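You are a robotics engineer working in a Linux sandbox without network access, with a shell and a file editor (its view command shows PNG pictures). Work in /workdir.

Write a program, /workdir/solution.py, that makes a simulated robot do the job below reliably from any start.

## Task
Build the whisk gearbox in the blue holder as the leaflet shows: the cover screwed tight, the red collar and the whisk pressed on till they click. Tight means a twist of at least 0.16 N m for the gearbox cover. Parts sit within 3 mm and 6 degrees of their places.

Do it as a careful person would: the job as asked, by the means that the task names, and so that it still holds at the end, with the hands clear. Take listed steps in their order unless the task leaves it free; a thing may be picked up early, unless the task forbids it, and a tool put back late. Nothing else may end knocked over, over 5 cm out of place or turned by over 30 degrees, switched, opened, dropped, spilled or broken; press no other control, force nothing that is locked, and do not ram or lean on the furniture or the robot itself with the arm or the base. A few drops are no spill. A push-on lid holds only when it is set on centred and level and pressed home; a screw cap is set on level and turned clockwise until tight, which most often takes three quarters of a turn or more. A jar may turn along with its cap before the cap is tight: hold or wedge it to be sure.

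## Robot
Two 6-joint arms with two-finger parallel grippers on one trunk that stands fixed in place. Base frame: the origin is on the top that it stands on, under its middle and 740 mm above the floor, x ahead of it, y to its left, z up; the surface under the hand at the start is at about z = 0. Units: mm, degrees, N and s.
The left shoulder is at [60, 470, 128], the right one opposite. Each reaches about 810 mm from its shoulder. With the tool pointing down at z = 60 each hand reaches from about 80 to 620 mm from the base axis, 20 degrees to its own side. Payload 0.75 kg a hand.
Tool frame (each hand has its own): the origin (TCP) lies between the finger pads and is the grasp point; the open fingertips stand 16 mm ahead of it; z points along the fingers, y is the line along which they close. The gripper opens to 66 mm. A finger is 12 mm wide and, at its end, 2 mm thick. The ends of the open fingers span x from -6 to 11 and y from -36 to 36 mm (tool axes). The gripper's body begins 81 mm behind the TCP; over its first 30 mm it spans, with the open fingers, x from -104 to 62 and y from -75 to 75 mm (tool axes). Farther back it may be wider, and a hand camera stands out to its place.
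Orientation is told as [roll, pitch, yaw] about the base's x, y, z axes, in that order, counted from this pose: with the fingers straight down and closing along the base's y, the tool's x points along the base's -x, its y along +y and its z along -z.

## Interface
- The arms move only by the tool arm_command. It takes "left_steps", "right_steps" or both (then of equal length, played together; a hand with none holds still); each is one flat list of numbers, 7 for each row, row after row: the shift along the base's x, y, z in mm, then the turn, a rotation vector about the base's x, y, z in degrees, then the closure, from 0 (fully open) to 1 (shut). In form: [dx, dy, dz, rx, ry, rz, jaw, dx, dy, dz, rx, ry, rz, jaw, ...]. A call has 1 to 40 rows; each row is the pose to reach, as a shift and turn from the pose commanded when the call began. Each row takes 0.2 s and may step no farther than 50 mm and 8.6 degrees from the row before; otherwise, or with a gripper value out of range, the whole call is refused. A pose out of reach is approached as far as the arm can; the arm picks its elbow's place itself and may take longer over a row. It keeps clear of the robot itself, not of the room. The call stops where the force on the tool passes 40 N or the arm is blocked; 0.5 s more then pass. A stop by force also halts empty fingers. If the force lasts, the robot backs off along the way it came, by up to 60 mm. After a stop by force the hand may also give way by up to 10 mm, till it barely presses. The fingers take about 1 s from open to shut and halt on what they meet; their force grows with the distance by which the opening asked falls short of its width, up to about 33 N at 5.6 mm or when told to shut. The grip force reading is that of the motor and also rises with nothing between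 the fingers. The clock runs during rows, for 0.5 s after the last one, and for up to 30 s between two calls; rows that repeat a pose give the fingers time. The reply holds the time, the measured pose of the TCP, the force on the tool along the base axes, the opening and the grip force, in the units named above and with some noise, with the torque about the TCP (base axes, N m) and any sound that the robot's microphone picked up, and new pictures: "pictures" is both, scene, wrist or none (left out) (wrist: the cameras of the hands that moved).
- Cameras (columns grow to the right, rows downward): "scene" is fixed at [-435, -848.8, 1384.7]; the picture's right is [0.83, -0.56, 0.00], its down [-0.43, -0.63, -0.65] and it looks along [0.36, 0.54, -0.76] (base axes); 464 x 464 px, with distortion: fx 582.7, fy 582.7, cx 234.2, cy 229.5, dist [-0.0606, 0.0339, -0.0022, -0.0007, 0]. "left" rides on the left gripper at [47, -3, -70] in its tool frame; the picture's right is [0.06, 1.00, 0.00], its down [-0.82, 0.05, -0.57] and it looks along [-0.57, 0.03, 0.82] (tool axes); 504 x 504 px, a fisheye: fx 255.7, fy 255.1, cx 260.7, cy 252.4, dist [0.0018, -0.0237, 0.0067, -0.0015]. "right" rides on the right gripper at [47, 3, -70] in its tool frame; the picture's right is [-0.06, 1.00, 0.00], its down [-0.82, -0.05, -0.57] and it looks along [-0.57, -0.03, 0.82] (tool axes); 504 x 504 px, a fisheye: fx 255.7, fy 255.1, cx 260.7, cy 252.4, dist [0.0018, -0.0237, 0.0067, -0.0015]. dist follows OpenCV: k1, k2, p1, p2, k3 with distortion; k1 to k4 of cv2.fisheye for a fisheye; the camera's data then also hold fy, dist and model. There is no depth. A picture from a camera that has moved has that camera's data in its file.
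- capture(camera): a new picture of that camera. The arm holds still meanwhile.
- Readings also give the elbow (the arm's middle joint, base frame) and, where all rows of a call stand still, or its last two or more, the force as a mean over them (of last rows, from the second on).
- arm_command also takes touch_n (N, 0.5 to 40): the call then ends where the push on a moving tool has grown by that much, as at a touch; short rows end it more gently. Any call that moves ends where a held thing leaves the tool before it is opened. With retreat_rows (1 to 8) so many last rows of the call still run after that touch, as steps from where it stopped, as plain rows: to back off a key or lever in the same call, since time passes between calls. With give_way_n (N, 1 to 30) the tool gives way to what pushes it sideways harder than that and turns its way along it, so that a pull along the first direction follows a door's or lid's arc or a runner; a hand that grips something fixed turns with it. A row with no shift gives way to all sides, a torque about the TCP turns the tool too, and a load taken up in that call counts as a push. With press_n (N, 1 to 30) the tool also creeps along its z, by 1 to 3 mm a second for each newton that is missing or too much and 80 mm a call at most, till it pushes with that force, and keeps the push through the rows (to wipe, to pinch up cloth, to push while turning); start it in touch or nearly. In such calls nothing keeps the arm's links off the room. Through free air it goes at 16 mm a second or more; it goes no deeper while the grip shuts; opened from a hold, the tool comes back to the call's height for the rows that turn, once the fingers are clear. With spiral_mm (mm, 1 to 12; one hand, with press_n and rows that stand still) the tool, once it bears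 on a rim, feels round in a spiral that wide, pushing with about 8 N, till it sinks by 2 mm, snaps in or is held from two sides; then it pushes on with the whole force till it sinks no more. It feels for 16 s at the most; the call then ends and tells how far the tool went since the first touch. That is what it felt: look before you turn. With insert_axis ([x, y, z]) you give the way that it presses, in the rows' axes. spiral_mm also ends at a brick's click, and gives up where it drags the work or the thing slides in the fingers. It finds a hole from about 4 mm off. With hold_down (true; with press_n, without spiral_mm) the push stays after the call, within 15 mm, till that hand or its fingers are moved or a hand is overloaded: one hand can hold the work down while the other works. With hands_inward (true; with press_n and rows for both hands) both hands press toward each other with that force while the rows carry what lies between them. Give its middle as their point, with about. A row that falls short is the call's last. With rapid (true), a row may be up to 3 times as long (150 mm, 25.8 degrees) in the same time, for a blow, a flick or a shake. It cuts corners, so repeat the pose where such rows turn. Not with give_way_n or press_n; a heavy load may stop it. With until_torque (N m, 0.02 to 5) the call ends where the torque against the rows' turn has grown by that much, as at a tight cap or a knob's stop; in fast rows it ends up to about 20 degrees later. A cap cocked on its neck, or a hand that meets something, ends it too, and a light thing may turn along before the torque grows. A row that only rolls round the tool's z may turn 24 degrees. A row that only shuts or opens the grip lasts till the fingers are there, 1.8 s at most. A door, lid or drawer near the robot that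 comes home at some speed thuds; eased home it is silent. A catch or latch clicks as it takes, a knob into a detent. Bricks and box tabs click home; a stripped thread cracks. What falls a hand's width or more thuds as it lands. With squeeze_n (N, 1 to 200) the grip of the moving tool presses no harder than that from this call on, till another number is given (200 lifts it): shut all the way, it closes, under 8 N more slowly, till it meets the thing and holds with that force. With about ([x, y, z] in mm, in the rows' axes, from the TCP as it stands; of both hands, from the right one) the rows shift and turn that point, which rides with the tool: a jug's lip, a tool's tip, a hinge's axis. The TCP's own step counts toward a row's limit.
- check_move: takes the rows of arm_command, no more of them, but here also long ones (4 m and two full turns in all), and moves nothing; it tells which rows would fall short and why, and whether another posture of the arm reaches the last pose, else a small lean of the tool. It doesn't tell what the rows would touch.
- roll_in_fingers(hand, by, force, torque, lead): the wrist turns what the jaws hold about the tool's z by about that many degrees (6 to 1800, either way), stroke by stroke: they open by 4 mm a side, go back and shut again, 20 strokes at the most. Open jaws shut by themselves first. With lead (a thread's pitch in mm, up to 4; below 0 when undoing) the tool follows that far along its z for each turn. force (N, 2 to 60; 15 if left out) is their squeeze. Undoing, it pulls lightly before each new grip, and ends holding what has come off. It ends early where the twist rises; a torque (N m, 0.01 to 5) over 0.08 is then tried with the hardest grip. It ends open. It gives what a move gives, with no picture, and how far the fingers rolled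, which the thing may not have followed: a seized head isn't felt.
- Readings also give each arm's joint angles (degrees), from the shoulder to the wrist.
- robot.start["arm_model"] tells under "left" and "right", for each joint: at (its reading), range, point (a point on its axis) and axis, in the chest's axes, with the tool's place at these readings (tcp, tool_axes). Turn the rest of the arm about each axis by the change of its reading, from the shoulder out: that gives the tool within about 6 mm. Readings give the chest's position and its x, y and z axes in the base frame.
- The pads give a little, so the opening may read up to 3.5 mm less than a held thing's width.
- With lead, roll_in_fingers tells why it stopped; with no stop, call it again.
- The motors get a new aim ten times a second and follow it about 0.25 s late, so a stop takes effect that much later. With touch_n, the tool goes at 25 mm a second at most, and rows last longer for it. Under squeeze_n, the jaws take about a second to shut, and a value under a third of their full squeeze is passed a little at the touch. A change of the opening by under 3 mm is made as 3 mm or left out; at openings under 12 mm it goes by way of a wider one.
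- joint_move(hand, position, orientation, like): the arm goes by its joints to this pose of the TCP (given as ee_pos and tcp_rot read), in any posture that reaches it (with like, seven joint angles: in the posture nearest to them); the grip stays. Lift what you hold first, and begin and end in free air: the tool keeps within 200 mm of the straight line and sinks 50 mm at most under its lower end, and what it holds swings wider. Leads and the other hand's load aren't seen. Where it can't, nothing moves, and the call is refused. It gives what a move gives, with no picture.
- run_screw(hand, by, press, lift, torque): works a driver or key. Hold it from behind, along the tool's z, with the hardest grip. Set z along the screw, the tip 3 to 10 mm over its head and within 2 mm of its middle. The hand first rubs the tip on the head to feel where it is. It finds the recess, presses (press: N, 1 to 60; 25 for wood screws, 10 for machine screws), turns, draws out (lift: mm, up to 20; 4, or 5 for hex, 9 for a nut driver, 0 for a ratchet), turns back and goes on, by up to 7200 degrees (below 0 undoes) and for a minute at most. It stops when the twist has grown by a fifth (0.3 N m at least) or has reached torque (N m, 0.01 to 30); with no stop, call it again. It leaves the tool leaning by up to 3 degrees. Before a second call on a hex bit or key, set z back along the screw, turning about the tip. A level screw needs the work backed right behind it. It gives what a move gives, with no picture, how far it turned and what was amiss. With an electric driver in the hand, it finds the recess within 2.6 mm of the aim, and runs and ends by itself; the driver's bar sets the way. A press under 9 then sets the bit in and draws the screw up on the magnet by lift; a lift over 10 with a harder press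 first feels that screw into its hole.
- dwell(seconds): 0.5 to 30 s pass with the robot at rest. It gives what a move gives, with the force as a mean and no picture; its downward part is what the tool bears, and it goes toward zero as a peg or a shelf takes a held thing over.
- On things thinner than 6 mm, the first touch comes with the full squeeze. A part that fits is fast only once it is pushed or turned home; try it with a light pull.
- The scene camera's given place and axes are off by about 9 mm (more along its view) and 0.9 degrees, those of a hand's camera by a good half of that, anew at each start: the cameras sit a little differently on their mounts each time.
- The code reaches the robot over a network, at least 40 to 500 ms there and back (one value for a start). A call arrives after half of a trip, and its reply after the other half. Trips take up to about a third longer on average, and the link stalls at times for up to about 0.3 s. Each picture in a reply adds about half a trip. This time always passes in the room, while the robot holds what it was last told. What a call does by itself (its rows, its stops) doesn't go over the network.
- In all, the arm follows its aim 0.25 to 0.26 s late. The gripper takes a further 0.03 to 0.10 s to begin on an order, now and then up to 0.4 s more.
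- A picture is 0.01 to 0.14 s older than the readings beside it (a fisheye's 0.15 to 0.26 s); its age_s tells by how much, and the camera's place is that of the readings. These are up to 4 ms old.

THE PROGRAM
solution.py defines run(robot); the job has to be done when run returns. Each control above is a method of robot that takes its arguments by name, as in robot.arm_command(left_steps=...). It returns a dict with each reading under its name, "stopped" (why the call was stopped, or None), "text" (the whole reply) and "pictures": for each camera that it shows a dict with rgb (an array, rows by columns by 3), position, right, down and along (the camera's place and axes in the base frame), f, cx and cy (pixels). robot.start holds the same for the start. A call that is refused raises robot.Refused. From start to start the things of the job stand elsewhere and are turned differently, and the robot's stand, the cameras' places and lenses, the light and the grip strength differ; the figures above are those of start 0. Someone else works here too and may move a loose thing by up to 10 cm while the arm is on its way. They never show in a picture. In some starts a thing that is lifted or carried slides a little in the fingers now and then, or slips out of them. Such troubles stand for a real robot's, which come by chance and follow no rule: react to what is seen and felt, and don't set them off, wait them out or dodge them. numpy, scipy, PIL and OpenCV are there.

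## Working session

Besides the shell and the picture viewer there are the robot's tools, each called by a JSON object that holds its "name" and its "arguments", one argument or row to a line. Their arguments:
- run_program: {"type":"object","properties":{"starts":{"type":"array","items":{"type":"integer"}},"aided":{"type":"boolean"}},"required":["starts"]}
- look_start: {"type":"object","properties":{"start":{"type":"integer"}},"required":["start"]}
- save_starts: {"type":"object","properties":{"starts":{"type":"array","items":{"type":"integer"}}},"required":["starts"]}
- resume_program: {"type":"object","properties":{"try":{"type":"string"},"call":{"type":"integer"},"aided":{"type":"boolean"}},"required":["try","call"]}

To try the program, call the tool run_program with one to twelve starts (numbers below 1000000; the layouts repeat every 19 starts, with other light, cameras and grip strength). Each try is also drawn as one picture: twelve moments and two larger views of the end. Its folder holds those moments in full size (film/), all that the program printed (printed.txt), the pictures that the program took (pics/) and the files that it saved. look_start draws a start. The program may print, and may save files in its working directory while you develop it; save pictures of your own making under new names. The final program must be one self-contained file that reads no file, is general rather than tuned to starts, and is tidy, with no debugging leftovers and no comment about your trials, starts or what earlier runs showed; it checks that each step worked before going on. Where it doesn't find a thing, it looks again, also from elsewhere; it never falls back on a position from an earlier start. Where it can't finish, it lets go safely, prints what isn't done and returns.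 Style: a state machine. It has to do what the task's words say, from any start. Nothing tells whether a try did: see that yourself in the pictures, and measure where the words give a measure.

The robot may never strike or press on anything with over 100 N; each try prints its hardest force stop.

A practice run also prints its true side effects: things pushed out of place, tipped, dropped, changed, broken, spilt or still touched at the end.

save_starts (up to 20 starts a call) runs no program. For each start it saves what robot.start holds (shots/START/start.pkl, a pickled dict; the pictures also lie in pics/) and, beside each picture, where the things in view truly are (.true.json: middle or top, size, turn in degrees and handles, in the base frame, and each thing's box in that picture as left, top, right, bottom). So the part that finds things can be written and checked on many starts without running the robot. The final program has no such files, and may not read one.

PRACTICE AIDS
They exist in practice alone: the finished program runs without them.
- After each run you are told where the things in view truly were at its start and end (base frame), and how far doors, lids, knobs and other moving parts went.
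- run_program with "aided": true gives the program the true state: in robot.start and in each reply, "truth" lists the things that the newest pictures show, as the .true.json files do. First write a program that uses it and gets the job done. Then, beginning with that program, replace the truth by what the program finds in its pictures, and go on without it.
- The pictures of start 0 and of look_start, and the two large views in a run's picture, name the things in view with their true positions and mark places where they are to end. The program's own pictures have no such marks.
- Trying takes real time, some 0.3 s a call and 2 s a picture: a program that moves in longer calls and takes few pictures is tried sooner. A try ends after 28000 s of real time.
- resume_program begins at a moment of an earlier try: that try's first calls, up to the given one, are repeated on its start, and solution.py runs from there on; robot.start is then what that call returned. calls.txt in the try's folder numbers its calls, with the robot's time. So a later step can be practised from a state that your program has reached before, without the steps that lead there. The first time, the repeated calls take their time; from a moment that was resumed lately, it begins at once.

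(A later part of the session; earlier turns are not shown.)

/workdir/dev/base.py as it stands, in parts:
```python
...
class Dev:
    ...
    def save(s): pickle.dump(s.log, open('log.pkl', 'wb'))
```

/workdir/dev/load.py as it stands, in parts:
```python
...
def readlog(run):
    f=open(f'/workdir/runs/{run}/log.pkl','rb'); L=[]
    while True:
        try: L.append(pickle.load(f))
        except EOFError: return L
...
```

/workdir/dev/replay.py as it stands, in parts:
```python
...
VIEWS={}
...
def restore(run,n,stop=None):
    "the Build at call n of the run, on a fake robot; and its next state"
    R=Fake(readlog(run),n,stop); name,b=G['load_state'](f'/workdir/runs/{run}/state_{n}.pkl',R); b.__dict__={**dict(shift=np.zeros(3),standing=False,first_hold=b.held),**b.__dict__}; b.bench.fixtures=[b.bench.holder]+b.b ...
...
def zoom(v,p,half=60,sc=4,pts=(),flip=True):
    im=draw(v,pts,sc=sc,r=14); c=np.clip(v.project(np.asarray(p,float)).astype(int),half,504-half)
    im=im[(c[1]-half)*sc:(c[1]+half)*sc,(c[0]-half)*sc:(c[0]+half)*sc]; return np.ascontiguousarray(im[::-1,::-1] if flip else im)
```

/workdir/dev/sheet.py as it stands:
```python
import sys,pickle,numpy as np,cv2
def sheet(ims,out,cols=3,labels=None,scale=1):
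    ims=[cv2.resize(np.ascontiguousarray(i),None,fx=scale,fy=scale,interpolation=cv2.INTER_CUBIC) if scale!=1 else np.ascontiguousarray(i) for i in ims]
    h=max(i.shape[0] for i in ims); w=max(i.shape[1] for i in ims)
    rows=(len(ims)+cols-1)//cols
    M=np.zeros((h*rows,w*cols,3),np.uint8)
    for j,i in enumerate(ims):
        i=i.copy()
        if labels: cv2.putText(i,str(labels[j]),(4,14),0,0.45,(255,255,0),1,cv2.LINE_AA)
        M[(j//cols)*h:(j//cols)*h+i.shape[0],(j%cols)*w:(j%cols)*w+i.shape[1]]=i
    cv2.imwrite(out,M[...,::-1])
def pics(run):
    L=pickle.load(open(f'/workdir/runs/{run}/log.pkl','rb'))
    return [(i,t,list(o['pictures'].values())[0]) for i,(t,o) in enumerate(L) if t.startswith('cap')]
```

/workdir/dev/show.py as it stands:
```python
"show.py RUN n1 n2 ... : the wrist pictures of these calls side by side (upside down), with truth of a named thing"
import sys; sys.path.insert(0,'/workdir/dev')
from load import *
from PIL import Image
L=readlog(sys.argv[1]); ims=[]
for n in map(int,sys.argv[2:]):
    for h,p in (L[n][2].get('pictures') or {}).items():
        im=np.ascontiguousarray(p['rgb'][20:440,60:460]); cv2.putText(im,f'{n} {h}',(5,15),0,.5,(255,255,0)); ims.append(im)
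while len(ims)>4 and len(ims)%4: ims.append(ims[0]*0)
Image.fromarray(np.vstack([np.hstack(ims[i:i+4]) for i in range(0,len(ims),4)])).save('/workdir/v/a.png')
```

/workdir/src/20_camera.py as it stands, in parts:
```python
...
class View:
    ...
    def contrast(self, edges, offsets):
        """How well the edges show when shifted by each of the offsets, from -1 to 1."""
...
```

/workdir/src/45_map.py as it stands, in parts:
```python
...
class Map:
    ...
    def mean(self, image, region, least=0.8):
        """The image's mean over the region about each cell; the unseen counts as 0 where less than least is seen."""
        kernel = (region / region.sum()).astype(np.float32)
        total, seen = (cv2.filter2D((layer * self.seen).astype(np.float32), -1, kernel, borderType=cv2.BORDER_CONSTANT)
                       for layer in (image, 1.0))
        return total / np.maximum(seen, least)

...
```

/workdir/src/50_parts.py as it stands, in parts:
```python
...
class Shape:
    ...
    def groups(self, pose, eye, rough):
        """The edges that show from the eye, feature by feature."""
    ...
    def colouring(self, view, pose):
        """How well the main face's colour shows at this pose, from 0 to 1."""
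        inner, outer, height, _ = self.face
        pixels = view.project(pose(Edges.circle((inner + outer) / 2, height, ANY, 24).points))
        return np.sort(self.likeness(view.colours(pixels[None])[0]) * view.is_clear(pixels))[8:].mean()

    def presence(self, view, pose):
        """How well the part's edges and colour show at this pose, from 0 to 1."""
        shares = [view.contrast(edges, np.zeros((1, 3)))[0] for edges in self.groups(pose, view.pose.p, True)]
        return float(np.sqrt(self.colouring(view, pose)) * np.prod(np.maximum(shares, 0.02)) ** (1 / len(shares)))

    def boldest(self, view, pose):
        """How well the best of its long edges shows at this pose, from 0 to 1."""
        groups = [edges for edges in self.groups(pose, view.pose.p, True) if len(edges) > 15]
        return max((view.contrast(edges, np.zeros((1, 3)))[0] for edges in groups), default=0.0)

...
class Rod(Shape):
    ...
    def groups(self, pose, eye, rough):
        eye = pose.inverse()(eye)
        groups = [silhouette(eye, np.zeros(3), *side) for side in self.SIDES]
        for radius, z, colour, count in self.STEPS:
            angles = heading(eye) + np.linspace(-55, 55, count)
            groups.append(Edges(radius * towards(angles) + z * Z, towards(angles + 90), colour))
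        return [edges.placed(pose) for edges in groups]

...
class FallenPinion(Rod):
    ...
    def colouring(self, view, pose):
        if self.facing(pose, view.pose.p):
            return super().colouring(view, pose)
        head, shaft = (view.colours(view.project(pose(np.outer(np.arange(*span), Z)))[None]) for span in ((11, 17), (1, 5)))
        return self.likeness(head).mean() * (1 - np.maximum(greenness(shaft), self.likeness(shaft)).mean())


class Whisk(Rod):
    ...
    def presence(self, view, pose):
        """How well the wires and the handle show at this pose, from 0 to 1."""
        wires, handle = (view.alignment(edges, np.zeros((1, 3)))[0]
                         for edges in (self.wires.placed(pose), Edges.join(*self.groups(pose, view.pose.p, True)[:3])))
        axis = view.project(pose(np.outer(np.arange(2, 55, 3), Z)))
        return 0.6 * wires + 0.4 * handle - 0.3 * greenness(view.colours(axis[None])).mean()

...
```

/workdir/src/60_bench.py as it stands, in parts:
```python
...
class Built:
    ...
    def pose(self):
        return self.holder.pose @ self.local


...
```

View /workdir/v/a.png

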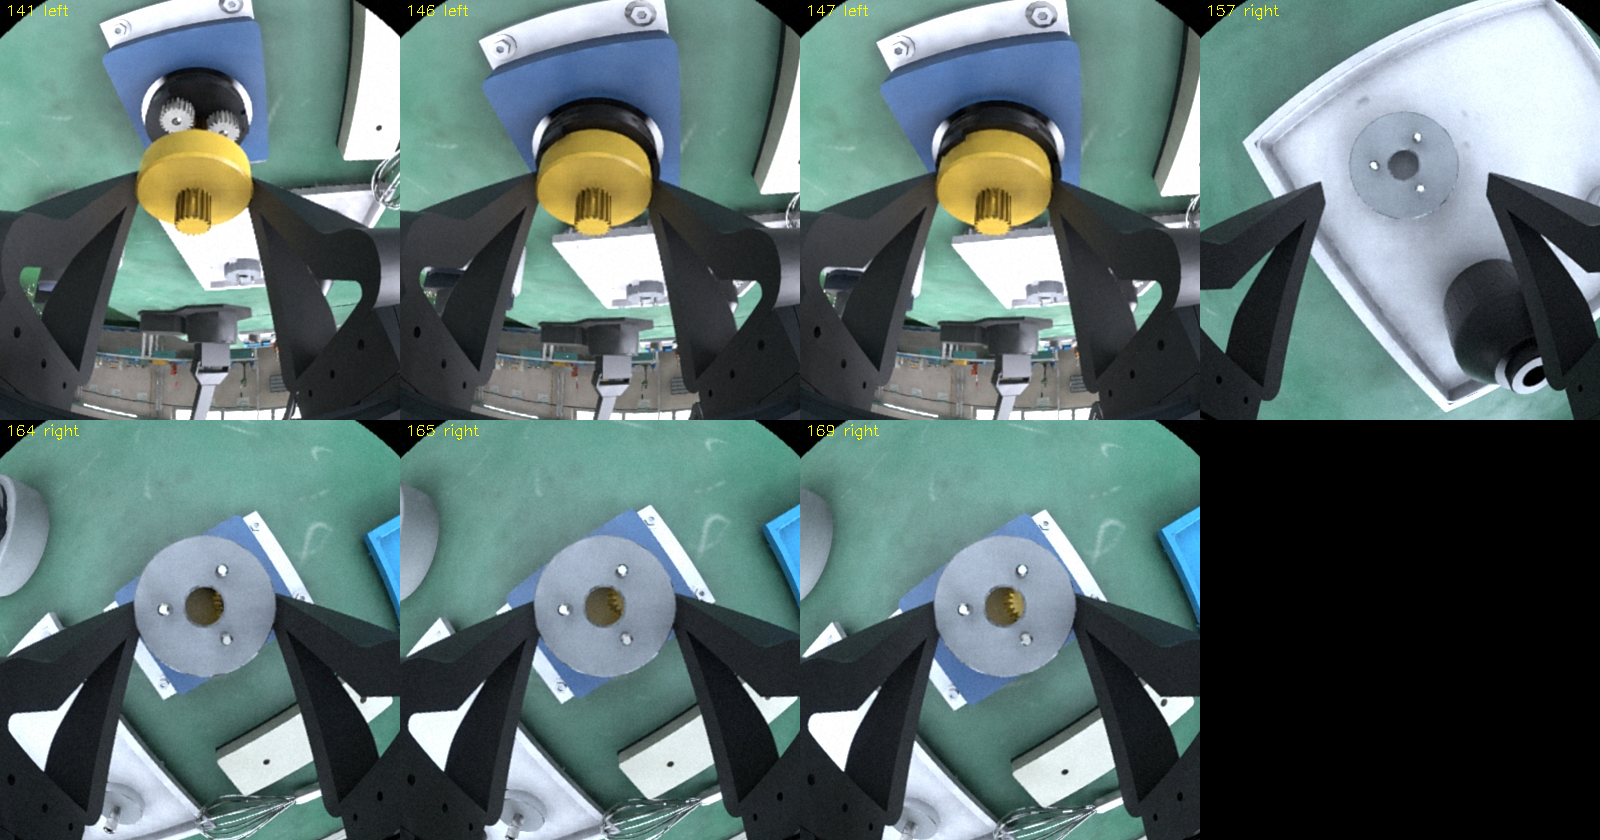

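```bash
cd /workdir; cat > /tmp/t6.py <<'EOF'
import sys; sys.path.insert(0,'/workdir/dev')
from load import *
import glob
np.set_printoptions(precision=1,suppress=True)
L=readlog('039_start122')
for n in range(35,41):
    o=L[n][2]; print(n,L[n][0],np.array(o['right_ee_pos']),np.array(o['right_joint angles']),o['right_opening'],np.array(o['right_force']))
L=readlog('039_start112')
for n in range(146,154):
    o=L[n][2]; print(n,L[n][0],np.array(o['left_ee_pos']),np.array(o['left_joint angles']),o['left_opening'],np.array(o['left_force']),o['left_finger_force'])
sh=[];op=[]
for d in sorted(glob.glob('/workdir/runs/039_start*')):
    L=readlog(d.split('/')[-1])
    for n in range(2,len(L)):
        name,k,o=L[n]
        if name=='arm_command' and 'squeeze_n' in k:
            side='left' if 'left_steps' in k else 'right'; p=L[n-1][2]
            if side+'_ee_pos' not in p: continue
            dz=np.array(o[side+'_ee_pos'])-p[side+'_ee_pos']
            (sh if k[side+'_steps'][6]==1 else op).append((d[-3:],n,dz,o[side+'_joint angles'][3],o[side+'_opening']))
for name,r in (('shut',sh),('open',op)):
    D=np.array([x[2] for x in r]); print(name,len(r),D.mean(0),D.std(0),np.percentile(np.abs(D),[50,90,99],axis=0).tolist())
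    print([(x[0],x[1],x[2].round(1).tolist(),round(x[3]),x[4]) for x in r if np.abs(x[2]).max()>2.6])
EOF
python /tmp/t6.py
```

```text
35 arm_command [213.6 102.9  47.2] [ 72.   49.6   0.   47.    9.3  75.6 127.7] 31.0 [0.8 1.9 3.4]
36 arm_command [214.9 104.7  30. ] [ 71.9  51.2   0.   47.3   9.5  73.9 127.4] 31.0 [-2.3 -4.9  2.2]
37 arm_command [214.  109.7  19.9] [ 72.1  52.2   0.   47.3   9.7  72.  127.9] 31.0 [ 0.1 -0.9  2. ]
38 arm_command [213.4 108.4  22.9] [ 72.1  51.8   0.   47.6   9.8  72.3 127.5] 31.0 [ 4.2 14.  -3.1]
39 arm_command [214.  109.5  29.6] [ 72.1  50.9   0.   48.2   9.8  71.8 127.5] 0.0 [ 4.5 10.9 -1.3]
40 arm_command [214.  109.5  29.9] [ 72.1  50.8   0.   48.2   9.8  71.8 127.5] 0.0 [ 3.  10.1 -1.2]
146 arm_command [148.1 113.1  52. ] [ 69.6   2.2   0.  126.6  21.2  35.1 -54.8] 43.9 [ 0.8 -2.   2.9] 33.5
147 arm_command [147.8 113.2  50.1] [ 69.6   2.2   0.  127.2  21.9  34.1 -55.4] 43.9 [-0.6  0.4  8.1] 32.9
148 arm_command [147.8 113.2  50. ] [ 69.7   2.2   0.  127.2  21.7  34.  -55.1] 43.9 [-0.6 -2.1  5.1] 33.8
149 arm_command [141.5 113.6  49.5] [ 70.5   2.1   0.  127.3  21.9  34.4 -54.3] 59.0 [-4.   1.6  5.3] 0.1
150 arm_command [141.3 113.6  49.5] [ 70.5   2.1   0.  127.3  21.9  34.5 -54.6] 59.0 [-3.4  2.9 -1.6] 0.0
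151 arm_command [141.3 113.4  49.7] [ 70.6   2.1   0.  127.3  21.6  34.4 -54.5] 59.0 [-2.8 -1.3 -5.1] 0.1
152 arm_command [141.5 113.2  49.9] [ 70.6   2.1   0.  127.3  21.6  34.4 -54.5] 59.0 [-3.4 -1.2 -5.2] 0.0
153 arm_command [150.5 123.6  73.4] [ 68.6  -2.1   0.  126.8  19.5  38.9 -53.4] 59.8 [-0.2  0.4 -6.1] 0.1
shut 287 [-0.1 -0.  -0.3] [0.5 0.5 0.7] [[0.29999999999998295, 0.29999999999998295, 0.30000000000000426], [0.8999999999999886, 0.7999999999999972, 1.0999999999999979], [1.5279999999999996, 1.5279999999999956, 1.8419999999999936]]
[('114', 27, [3.0, -1.1, 0.5], 104, 10.1), ('122', 39, [0.6, 1.1, 6.7], 48, 0.0)]
open 284 [-0.   0.1 -0.8] [0.7 0.6 1.2] [[0.19999999999998863, 0.29999999999999716, 0.29999999999999716], [0.7000000000000369, 1.0, 2.5], [2.3509999999999898, 1.8170000000000022, 4.517000000000003]]
[('112', 149, [-6.3, 0.4, -0.5], 127, 59.0), ('112', 316, [0.7, -0.4, -4.3], 52, 65.9), ('113', 281, [-0.1, 1.4, -5.7], 51, 66.0), ('114', 54, [-0.2, 1.0, -2.9], 72, 22.0), ('114', 250, [-0.6, 0.6, -3.2], 70, 35.7), ('114', 266, [0.1, -0.3, -3.2], 66, 66.1), ('114', 314, [0.2, 0.2, -3.0], 67, 42.0), ('116', 133, [6.1, 3.0, 0.2], 137, 26.0), ('117', 110, [-0.6, -0.4, -4.5], 68, 65.9), ('117', 181, [-0.4, -0.5, -2.8], 68, 59.9), ('117', 235, [-0.4, -0.3, -3.0], 66, 65.9), ('117', 306, [-0.4, 0.8, -3.8], 104, 22.2), ('118', 175, [-0.6, 0.9, -2.8], 69, 21.7), ('118', 278, [-0.4, 1.0, -2.8], 77, 35.6), ('118', 315, [1.0, 0.7, -5.3], 52, 66.0), ('118', 319, [0.6, 0.5, -3.1], 52, 66.0), ('118', 323, [0.8, 0.6, -3.5], 52, 66.0), ('118', 327, [-0.1, 0.5, -3.6], 51, 66.0), ('118', 331, [0.3, 0.2, -4.0], 52, 66.0), ('118', 335, [-0.4, 0.1, -3.0], 51, 66.0), ('118', 339, [0.2, 0.3, -3.5], 51, 66.0), ('118', 362, [0.8, 0.6, -2.7], 76, 41.9), ('119', 118, [-0.6, -1.1, -2.7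], 67, 65.5), ('119', 257, [-0.5, -1.7, -4.6], 65, 65.9), ('119', 313, [-0.3, 0.8, -3.6], 70, 42.6), ('120', 297, [-0.8, -0.1, -3.2], 74, 41.5), ('125', 296, [-0.2, 0.1, -2.8], 68, 41.4), ('129', 244, [0.3, 0.4, -2.7], 70, 35.6), ('129', 309, [-0.1, 0.5, -3.3], 71, 41.6)]
```

```bash
cd /workdir; awk '$1>=179 && $1<=236' runs/039_start118/out.txt | cut -c1-175; cat dev/replay.py
```

```text
 179 t 510.1 approach   black planet l op 30.7 F[ 0.5 -1.2  3.5] lean24 at[265.3 289.5   4. ] presence0.20 
 180 t 512.7 close_in   black planet l op 30.7 F[-0.3 -1.4  4. ] lean24 at[265.3 289.5   4. ] presence0.04 NO 
 183 t 517.8 grasp      black planet l op 12.0 F[ 1.8 -1.4  3.7] lean24 held[10.7  0.1 17.9]  
 185 t 525.6 carry      black planet l op 12.0 F[0.8 0.1 3.5] lean24 miss[-0.6  2.1 14.5] held[10.7  0.1 17.9] tilt0.3  
 190 t 533.5 aim        black planet l op 12.0 F[-1.1 -0.9  1.9] miss[-0.8  0.3  3.1] held[10.6  0.  18. ] tilt0.2 pin [-1.4 -0.2  0.1]fit0.64 pin [-1.3 -0.2  0.2]fit0.59 
 191 t 536.2 land       black planet l op 11.8 F[ 0.7 -0.4 11.3] miss[-0.2 -3.9 -1.4] held[10.6  0.  18. ] tilt1.1  
 192 t 538.5 lift_again black planet l op 11.8 F[ 0.1 -1.1 -5.5] miss[-0.7  0.  15.7] held[10.6  0.  18. ] tilt0.2  
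192 TROUBLE in aim the black planet gear has tilted in the fingers pin [-1.2 -0.4  0.2]fit0.69
 193 t 540.2 back_off   black planet l op 11.8 F[ 0.2 -1.8 -5. ]  
 199 t 556.8 put_down   black planet l op 26.7 F[ 0.3 -0.6 -5.8] lean24 at[250. 280.   4.]  
 201 t 564.9 approach   black planet l op 30.7 F[-0.6 -0.2  3.3] lean25 at[251.6 279.6   4. ] presence0.23 
 202 t 567.2 close_in   black planet l op 30.7 F[-0.1 -2.6  2.4] lean24 at[251.6 279.6   4. ] presence0.13 NO 
 204 t 570.9 grasp      black planet l op 11.7 F[ 0.  -1.   4.4] lean24 held[10.8 -0.2 18.2]  
 206 t 578.7 carry      black planet l op 11.7 F[ 0.  -0.9  2. ] lean24 miss[ 1.5  0.2 15. ] held[10.8 -0.2 18.2] tilt0.6  
 208 t 582.4 aim        black planet l op 11.7 F[0.4 0.3 2.7] miss[0.2 0.4 2.7] held[10.9  0.  18.2] tilt0.3 pin [-1.3 -0.4  0.1]fit0.71 pin [-1.2 -0.6  0.2]fit0.65 
 209 t 585.0 land       black planet l op 11.7 F[ 1.1 -1.2 15.2] miss[ 0.2 -4.  -1.8] held[10.9  0.  18.2] tilt1.3  
 210 t 587.5 lift_again black planet l op 11.7 F[ 0.5 -2.2 -5.4] miss[ 0.3  0.9 14.2] held[10.9  0.  18.2] tilt0.3  
210 TROUBLE in aim the black planet gear has tilted in the fingers pin [-0.9 -1.6  0.1]fit0.75
 211 t 589.3 back_off   black planet l op 11.7 F[ 0.8 -1.8 -5.3]  
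 217 t 605.6 put_down   black planet l op 26.7 F[-1.   0.1 -4.5] lean24 at[250. 280.   4.]  
 219 t 610.9 approach   black planet l op 30.7 F[ 0.8 -1.7  3.8] lean24 at[248.9 280.6   4.1] presence0.85 
 220 t 613.2 close_in   black planet l op 30.7 F[0.2 1.8 3.7] lean24 at[248.8 281.2   4.2] presence0.80 
 222 t 617.2 grasp      black planet l op 12.3 F[-0.7  0.   0.7] lean24 held[ 5.9 -0.1 19.4]  
 224 t 623.6 carry      black planet l op 12.3 F[-0.2 -0.3  2.5] lean24 miss[ 1.8  0.8 14.8] held[ 5.9 -0.1 19.4] tilt0.3  
 228 t 630.1 aim        black planet l op 12.3 F[ 0.9 -0.6  2.4] miss[0.1 0.8 2.7] held[ 5.9 -0.1 19.2] tilt0.1 pin [-0.9 -1.6  0.1]fit0.76 pin [-0.9 -1.6  0.2]fit0.54 
 230 t 634.6 land       black planet l op 12.3 F[-0.5  1.4  6.6] miss[ -0.7  -0.2 -10.9] held[ 5.9 -0.1 19.2] tilt0.2  
 233 t 640.4 release    black planet l op 22.4 F[-0.4 -1.1 -4.5] blac[-1.5  0.1  0. ]fit0.38 showing0.76 
from load import *
import load, io, contextlib
G=load.__dict__
class Done(BaseException): pass
class Fake:
    class Refused(Exception): pass
    def __init__(s,L,i=0,stop=None): s.L=L; s.start=L[0][2]; s.n=i; s.stop=stop or len(L)-1; s.truth={}; s.last=L[i][2]
    def __getattr__(s,name):
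        if name.startswith('__'): raise AttributeError(name)
        def call(**k):
            s.n+=1
            if s.n>s.stop: raise Done()
            n,_,o=s.L[s.n]
            if n!=name: print('diverged at',s.n,n,name); raise Done()
            if 'refused' in o: raise s.Refused(o['refused'])
            if o.get('truth'): s.truth=o['truth']
            if 'left_ee_pos' in o: s.last=o
            return o
        return call
os.makedirs('/tmp/rp',exist_ok=True); _c=os.getcwd(); os.chdir('/tmp/rp')
for _f in ('hook','trace'): exec(compile(open(f'/workdir/dev/{_f}.py').read(),_f,'exec'),G)
os.chdir(_c); G['note']=print; np.set_printoptions(precision=2 if "t_whisk" in sys.argv[0] else 1)
VIEWS={}
_look=Arm.look
def _spy(self,*a,**k):
    v=_look(self,*a,**k); VIEWS[self.robot.n]=v; return v
Arm.look=_spy
def restore(run,n,stop=None):
    "the Build at call n of the run, on a fake robot; and its next state"
    R=Fake(readlog(run),n,stop); name,b=G['load_state'](f'/workdir/runs/{run}/state_{n}.pkl',R); b.__dict__={**dict(shift=np.zeros(3),standing=False,first_hold=b.held),**b.__dict__}; b.bench.fixtures=[b.bench.holder]+b.bench.boxes; return b,getattr(b,name)
def play(run,n,stop=None,states=99,quiet=False):
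    b,state=restore(run,n,stop)
    try:
        for _ in range(states):
            name=state.__name__; state=state()
            if not quiet: G['tell'](b,b.robot,name)
            if not state: break
    except Done: pass
    except Trouble as t: print('trouble',t)
    return b
def zoom(v,p,half=60,sc=4,pts=(),flip=True):
    im=draw(v,pts,sc=sc,r=14); c=np.clip(v.project(np.asarray(p,float)).astype(int),half,504-half)
    im=im[(c[1]-half)*sc:(c[1]+half)*sc,(c[0]-half)*sc:(c[0]+half)*sc]; return np.ascontiguousarray(im[::-1,::-1] if flip else im)
```

```bash
cd /workdir; awk '$1>=318 && $1<=410' runs/039_start129/out.txt | cut -c1-175; python dev/show.py 039_start129 321 324 326 329 349 363 365 369
```

```text
 320 t 900.6 approach   wire whisk   r op 31.1 F[ -8.6 -10.7  -1.1] lean24 at[ 283.7 -109.7    4.5] lying10 presence0.53 
 321 t 904.3 close_in   wire whisk   r op 31.1 F[8.8 9.8 1.2] lean12 at[ 281.7 -105.3   29.2] lying10 presence0.48 
 324 t 909.2 grasp      wire whisk   r op 12.4 F[2.8 3.2 0.1] lean24 held[30.9 -0.5 19.9]  
 326 t 919.3 carry      wire whisk   r op 12.4 F[1.  0.8 2.8] lean71 miss[ 0.4  0.4 16.4] held[30.9 -0.5 19.9] tilt0.9  
 328 t 923.1 aim        wire whisk   r op 12.4 F[ 9.8  9.2 -1. ] miss[-0.   0.6  4.8] held[29.4 -0.7 19.4] tilt0.2 nose[-0.   0.   0.2]fit0.98 nose[-0.   0.1  0.1]fit0.91 
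 329 t 925.8 land       wire whisk   r op 12.2 F[-0.2 -2.2 16.1] miss[-1.4  1.7  3.6] held[29.4 -0.7 19.4] tilt1.2  
 330 t 927.9 lift_again wire whisk   r op 12.2 F[-0.8 -1.2 -4.1] miss[ 0.1  0.3 13.7] held[29.4 -0.7 19.4] tilt0.4  
 333 t 932.8 aim        wire whisk   r op 12.2 F[ 7.   6.2 -2.8] miss[-0.8  0.1  4.1] held[29.1 -0.1 19.2] tilt0.1 nose[ 0.2  0.5 -0.1]fit0.88 nose[0.1 0.3 0. ]fit0.89 
 334 t 935.5 land       wire whisk   r op 12.4 F[-0.8 -3.4 17. ] miss[0.2 1.  3.9] held[29.1 -0.1 19.2] tilt1.2  
 335 t 937.5 lift_again wire whisk   r op 12.4 F[ 0.2  0.4 -6.1] miss[ 1.6 -0.5 12.5] held[29.1 -0.1 19.2] tilt0.3  
 337 t 941.2 aim        wire whisk   r op 12.4 F[-1.  -3.5  3.8] miss[ 0.3 -0.2  4.3] held[28.8  0.  19.1] tilt0.1 nose[0.3 0.7 0.1]fit0.65 nose[0.1 0.6 0.1]fit0.81 
 338 t 943.8 land       wire whisk   r op 12.4 F[ 1.4 -2.  16.7] miss[0.1 0.4 4.1] held[28.8  0.  19.1] tilt0.9  
 339 t 946.0 lift_again wire whisk   r op 12.4 F[ 1.3  0.9 -4.7] miss[-0.2 -0.  12.3] held[28.8  0.  19.1] tilt0.4  
 341 t 949.6 aim        wire whisk   r op 12.4 F[-1.6 -2.3  0.8] miss[-0.2  0.4  4.9] held[29.6 -0.3 19.4] tilt0.4 nose[0.2 0.8 0. ]fit0.67 nose[0.2 0.5 0. ]fit0.56 
 342 t 952.2 land       wire whisk   r op 12.4 F[ 1.3 -1.  15.9] miss[0.3 1.4 3.1] held[29.6 -0.3 19.4] tilt0.8  
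 343 t 954.3 lift_again wire whisk   r op 12.4 F[-1.2  0.3 -4.5] miss[ 0.4 -1.  14.4] held[29.6 -0.3 19.4] tilt0.2  
 347 t 960.8 aim        wire whisk   r op 12.4 F[ 9.5  9.2 -2.2] miss[0.6 0.6 4.1] held[28.6 -0.6 19.1] tilt0.1 nose[0.4 0.8 0.1]fit0.69 nose[0.2 0.8 0.1]fit0.65 
 348 t 963.4 land       wire whisk   r op 12.4 F[ 3.9  0.5 16.2] miss[0.6 0.8 3.8] held[28.6 -0.6 19.1] tilt1.0  
349 TROUBLE in lift_again the wire whisk does not go on
 350 t 967.1 back_off   wire whisk   r op 12.4 F[-0.2  0.4 -4.8]  
 357 t 986.1 put_down   wire whisk   r op 27.3 F[ 1.1  0.1 -6.4] lean11 at[ 282.1 -335.6    8.5] lying120  
 359 t 991.1 approach   wire whisk   r op 31.3 F[0.7 1.1 3.8] lean19 at[ 282.6 -339.7    8.8] lying121 presence0.50 
 360 t 994.3 close_in   wire whisk   r op 31.3 F[0.7 0.4 3.7] lean20 at[ 282.9 -340.     6.9] lying121 presence0.52 
 363 t 999.6 grasp      wire whisk   r op 12.4 F[0.5 1.  2.2] lean20 held[29.1  0.3 24.7]  
 365 t1007.6 carry      wire whisk   r op 12.4 F[1.6 0.7 3.9] lean62 miss[ 0.5 -0.9 14.8] held[29.1  0.3 24.7] tilt0.4  
 368 t1012.8 aim        wire whisk   r op 12.4 F[-0.1  0.9  3.6] miss[ 0.  -0.4  0.7] held[29.  -0.1 24.6] tilt0.1 nose[0.  0.  0.1]fit0.88 nose[-0.1  0.   0.2]fit0.31 
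 369 t1015.0 land       wire whisk   r op 12.4 F[-0.8 -4.  11.3] miss[ 1.3  1.8 -0.4] held[29.  -0.1 24.6] tilt1.1  
 370 t1017.3 lift_again wire whisk   r op 12.4 F[ 0.7 -0.2 -7.1] miss[ 0.4 -1.6 13.7] held[29.  -0.1 24.6] tilt0.2  
 374 t1023.5 aim        wire whisk   r op 12.4 F[1.3 3.  2. ] miss[0.6 0.6 1. ] held[29.  -0.1 24.6] tilt0.1 nose[0.1 0.1 0.2]fit0.33 nose[0.1 0.  0.2]fit0.30 
 375 t1026.0 land       wire whisk   r op 12.4 F[-0.3 -1.5 10.6] miss[ 1.   2.9 -0.4] held[29.  -0.1 24.6] tilt1.2  
 376 t1028.3 lift_again wire whisk   r op 12.4 F[ 0.   0.  -5.7] miss[ 0.2 -0.7 14.4] held[29.  -0.1 24.6] tilt0.2  
 386 t1042.4 aim        wire whisk   r op 12.4 F[ 0.7 -0.3  2.1] miss[ 0.2 -0.7  2. ] held[28.1 -0.  24.1] tilt0.3 nose[-0.   0.   0.2]fit0.25 nose[-0.1  0.   0.1]fit0.37 
 387 t1044.4 lift_again wire whisk   r op 12.4 F[ 0.   1.1 -6.4] miss[-1.5 -0.1 15.2] held[28.1 -0.  24.1] tilt0.3  
 389 t1048.3 aim        wire whisk   r op 12.4 F[0.7 0.9 4.4] miss[0.5 0.  3.5] held[29.  -0.3 24.6] tilt0.2 nose[-0.1  0.   0.2]fit0.47 nose[-0.5  0.   0.1]fit0.50 
 390 t1050.9 land       wire whisk   r op 12.4 F[ 0.4 -1.2 11.3] miss[ 1.   3.1 -0.4] held[29.  -0.3 24.6] tilt1.1  
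 391 t1053.2 lift_again wire whisk   r op 12.4 F[ 0.9 -0.2 -5.5] miss[ 0.6 -0.4 14.4] held[29.  -0.3 24.6] tilt0.1  
 393 t1057.2 aim        wire whisk   r op 12.4 F[1.8 0.6 3.4] miss[0.7 0.2 3.3] held[28.1 -0.1 24.1] tilt0.0 nose[0.  0.  0.2]fit0.61 nose[0.5 0.2 0.2]fit0.39 
 394 t1059.8 land       wire whisk   r op 12.4 F[ 0.7 -1.6  7.2] miss[ 1.   2.2 -3. ] held[28.1 -0.1 24.1] tilt0.7  
 395 t1062.5 push_in    wire whisk   r op 12.4 F[ 0.3 -3.4 12.2] miss[  0.6   1.5 -12.4] held[33.8  0.  27.1] tilt0.5  
 398 t1068.9 release    wire whisk   r op 22.4 F[ 4.9  6.9 -2.9]  
 400 t1077.2 reach_top  wire whisk   r op 12.4 F[ 5.4 15.8  6.2] lean0 crown[ 2.2 -0.8  0. ] 
 406 t1090.1 press      wire whisk   r op 11.6 F[ -3.8 -12.8  -7.5]  
 410 t1096.0 finish     
```

View /workdir/v/a.png

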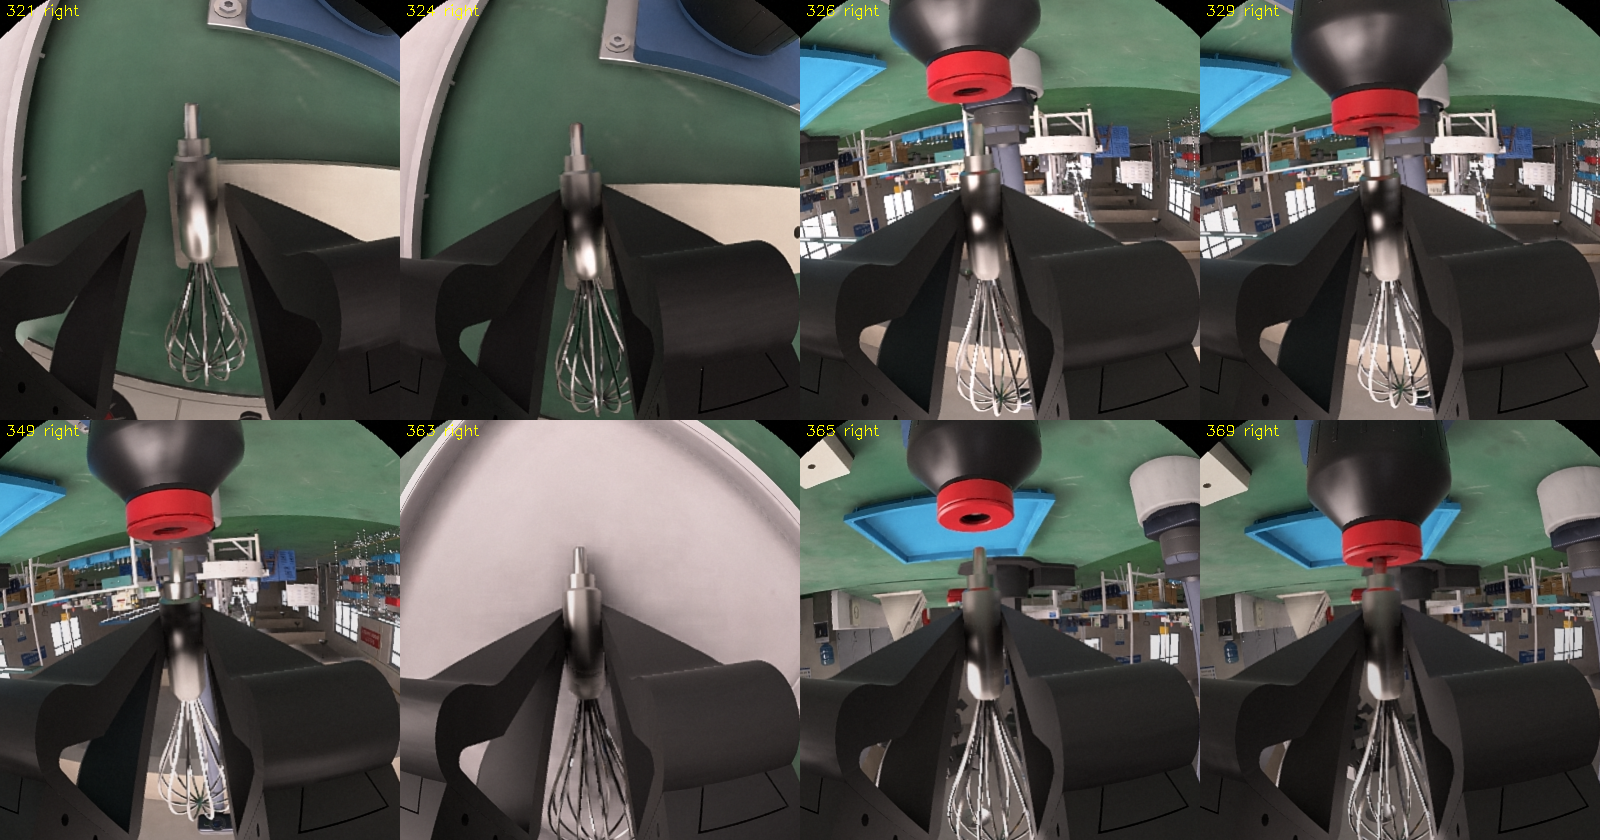

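```bash
cd /workdir; cat > /tmp/t7.py <<'EOF'
import sys; sys.path.insert(0,'/workdir/dev')
from replay import *
from PIL import Image
import glob,re
run='039_start118'
ns=sorted(int(re.findall(r'state_(\d+)',f)[0]) for f in glob.glob(f'/workdir/runs/{run}/state_*.pkl'))
ims=[]
for n in (179,180,201,202,219,220):
    n0=max(k for k in ns if k<n)
    b,state=restore(run,n0); old={id(t):t.pose for t in b.bench.loose}
    try: state()
    except (Done,Trouble) as e: print('x',e)
    v=VIEWS[n]; t=b.thing; sh=t.shape
    pts=[e.points for e in sh.groups(t.pose,v.pose.p,True)]
    print(n,old.get(id(t)) and old[id(t)].p,t.pose.p,sh.presence(v,t.pose),sh.boldest(v,t.pose),sh.colouring(v,t.pose),[round(float(v.contrast(e,np.zeros((1,3)))[0]),2) for e in sh.groups(t.pose,v.pose.p,True)])
    ims.append(zoom(v,t.pose.p,45,4,pts,False))
Image.fromarray(np.vstack([np.hstack(ims[:3]),np.hstack(ims[3:])])).save('/workdir/v/a.png')
EOF
python /tmp/t7.py
```

```text
Traceback (most recent call last):
  File "/tmp/t7.py", line 13, in <module>
    v=VIEWS[n]; t=b.thing; sh=t.shape
      ~~~~~^^^
KeyError: 179
```

View /workdir/v/a.png

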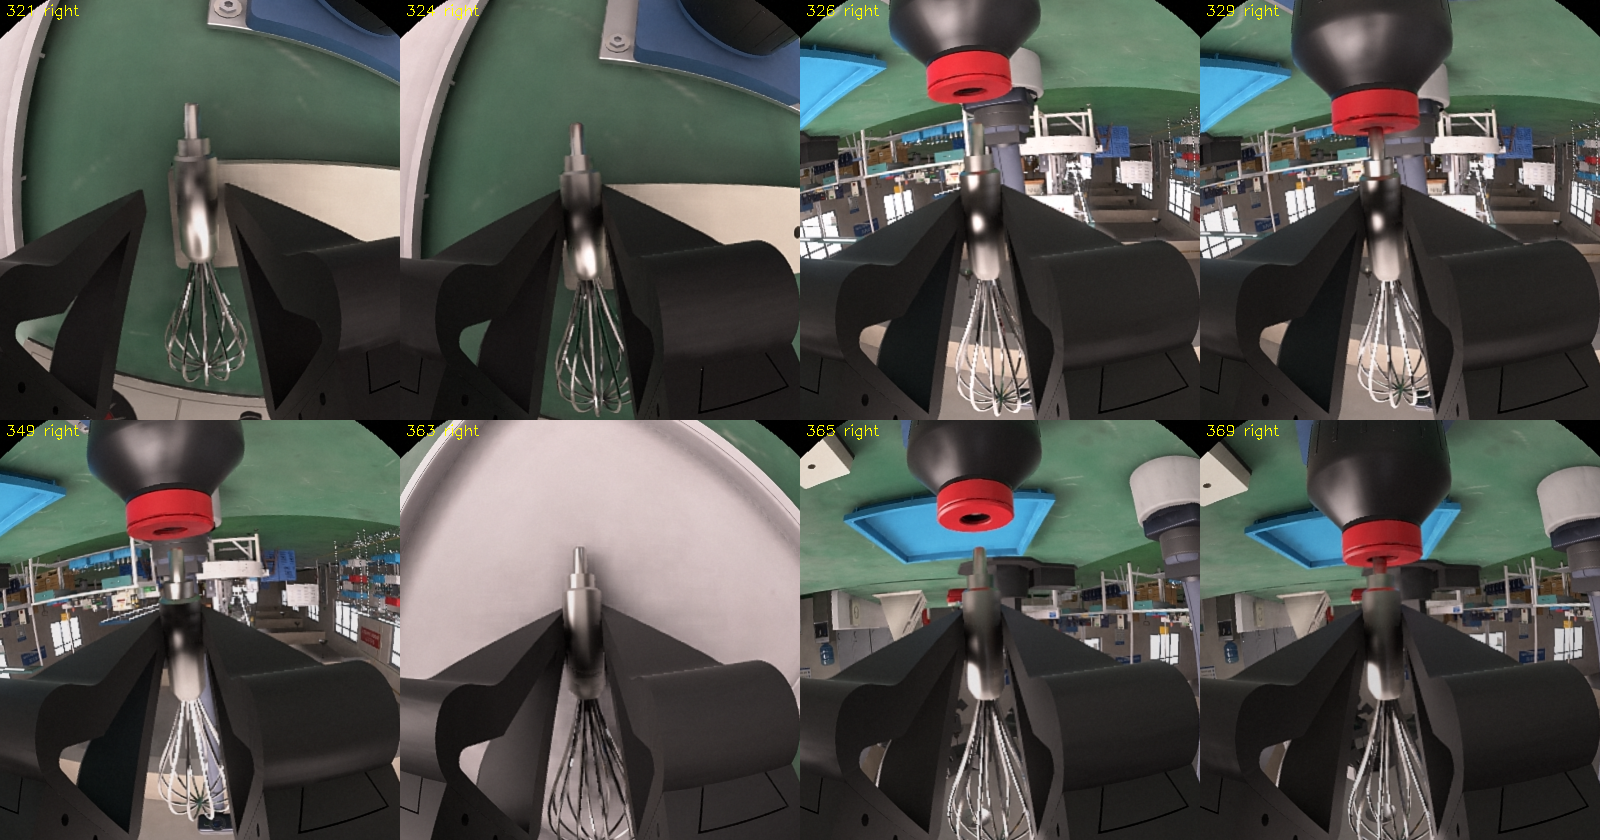

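```bash
cd /workdir; sed -i 's/^    try: state()$/    try:\n        while b.robot.n<n: state=state()/' /tmp/t7.py; python /tmp/t7.py
```

```text
179 [260.8 289.1   4. ] [265.3 289.5   4. ] 0.1988255452627176 0.9852759900960417 0.1145977694648796 [0.35, 0.99]Traceback (most recent call last):
  File "/tmp/t7.py", line 17, in <module>
    ims.append(zoom(v,t.pose.p,45,4,pts,False))
               ~~~~^^^^^^^^^^^^^^^^^^^^^^^^^^^
  File "/workdir/dev/replay.py", line 42, in zoom
    im=draw(v,pts,sc=sc,r=14); c=np.clip(v.project(np.asarray(p,float)).astype(int),half,504-half)
  File "/workdir/dev/load.py", line 10, in draw
    for u in v.project(np.asarray(P,float)): cv2.circle(im,tuple(int(k) for k in np.round(((u+.5)*sc-.5)*16)),r,col,-1,cv2.LINE_AA,4)
                       ~~~~~~~~~~^^^^^^^^^
ValueError: setting an array element with a sequence. The requested array has an inhomogeneous shape after 1 dimensions. The detected shape was (2,) + inhomogeneous part.
```

View /workdir/v/a.png

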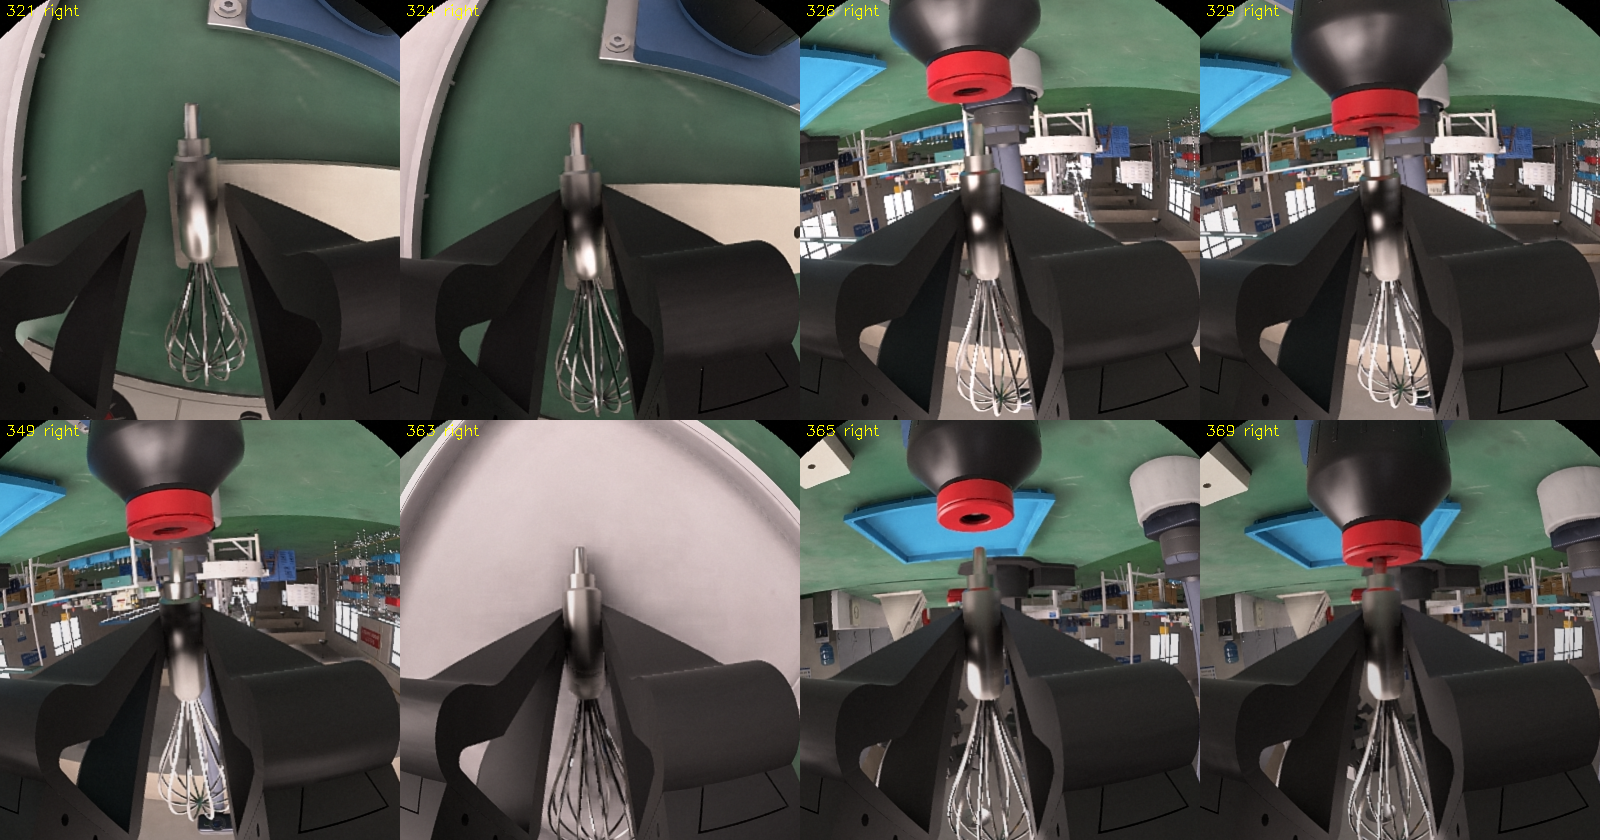

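```bash
cd /workdir; sed -n 1,20p dev/load.py | cut -c1-200; sed -i 's/pts=\[e.points for e in sh.groups(t.pose,v.pose.p,True)\]/pts=[(e.points,(255,0,0)) for e in sh.groups(t.pose,v.pose.p,True)]/' /tmp/t7.py; python /tmp/t7.py
```

```text
import glob,sys,pickle,os,json
sys.path.insert(0,'/workdir/dev')
for _f in sorted(glob.glob('/workdir/src/*.py')): exec(compile(open(_f).read(),_f,'exec'),globals())
from sheet import sheet
np.set_printoptions(precision=2,suppress=True,linewidth=200)
def u8(a): return np.clip(a,0,255).astype(np.uint8)
def draw(v,P,col=(255,255,0),sc=1,im=None,r=12):
    im=cv2.resize(u8(v.rgb),None,fx=sc,fy=sc,interpolation=cv2.INTER_CUBIC) if im is None else im
    if len(P):
        for u in v.project(np.asarray(P,float)): cv2.circle(im,tuple(int(k) for k in np.round(((u+.5)*sc-.5)*16)),r,col,-1,cv2.LINE_AA,4)
    return im
def rect(v,c,u,w,half,res,step=5,gamma=1):
    "rectified picture of the plane through c with axes u (right), w (up)"
    g=np.arange(-half,half,res); B,A=np.meshgrid(-g,g,indexing='ij')
    uv=v.project(np.array(c,float)+A[...,None]*u+B[...,None]*w).astype(np.float32)
    im=cv2.remap(u8(v.rgb),uv[...,0],uv[...,1],cv2.INTER_CUBIC); im=(255*(im/255.)**gamma).astype(np.uint8)
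    if step:
        for x in np.arange(-(half//step)*step,half-res,step):
            k=int(round((x+half)/res)); col=(0,255,255) if x else (255,0,0); im[k,::6]=col; im[::6,k]=col
    return im
179 [260.8 289.1   4. ] [265.3 289.5   4. ] 0.1988255452627176 0.9852759900960417 0.1145977694648796 [0.35, 0.99]Traceback (most recent call last):
  File "/tmp/t7.py", line 17, in <module>
    ims.append(zoom(v,t.pose.p,45,4,pts,False))
               ~~~~^^^^^^^^^^^^^^^^^^^^^^^^^^^
  File "/workdir/dev/replay.py", line 42, in zoom
    im=draw(v,pts,sc=sc,r=14); c=np.clip(v.project(np.asarray(p,float)).astype(int),half,504-half)
  File "/workdir/dev/load.py", line 10, in draw
    for u in v.project(np.asarray(P,float)): cv2.circle(im,tuple(int(k) for k in np.round(((u+.5)*sc-.5)*16)),r,col,-1,cv2.LINE_AA,4)
                       ~~~~~~~~~~^^^^^^^^^
ValueError: setting an array element with a sequence. The requested array has an inhomogeneous shape after 2 dimensions. The detected shape was (2, 2) + inhomogeneous part.
```

```bash
cd /workdir; sed -i 's/pts=\[(e.points,(255,0,0)) for e in sh.groups(t.pose,v.pose.p,True)\]/pts=np.vstack([e.points for e in sh.groups(t.pose,v.pose.p,True)])/' /tmp/t7.py; python /tmp/t7.py
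```

```text
179 [260.8 289.1   4. ] [265.3 289.5   4. ] 0.1988255452627176 0.9852759900960417 0.1145977694648796 [0.35, 0.99]
180 [265.3 289.5   4. ] [265.3 289.5   4. ] 0.03575911610748664 0.9542710010952689 0.06699954118489718 [-0.2, 0.95]
201 [250. 280.   4.] [251.6 279.6   4. ] 0.23048351434111455 0.9631187588353576 0.12908495388916547 [0.43, 0.96]
202 [251.6 279.6   4. ] [251.6 279.6   4. ] 0.12543179341521637 0.7869606813937399 0.06877193454317115 [0.29, 0.79]
219 [250. 280.   4.] [248.9 280.6   4.1] 0.8538562330946811 0.987038943244297 0.7871278387161196 [0.94, 0.99]
220 [248.9 280.6   4.1] [248.8 281.2   4.2] 0.8047541059909087 0.9827182413471122 0.7412752938586752 [0.89, 0.98]
```

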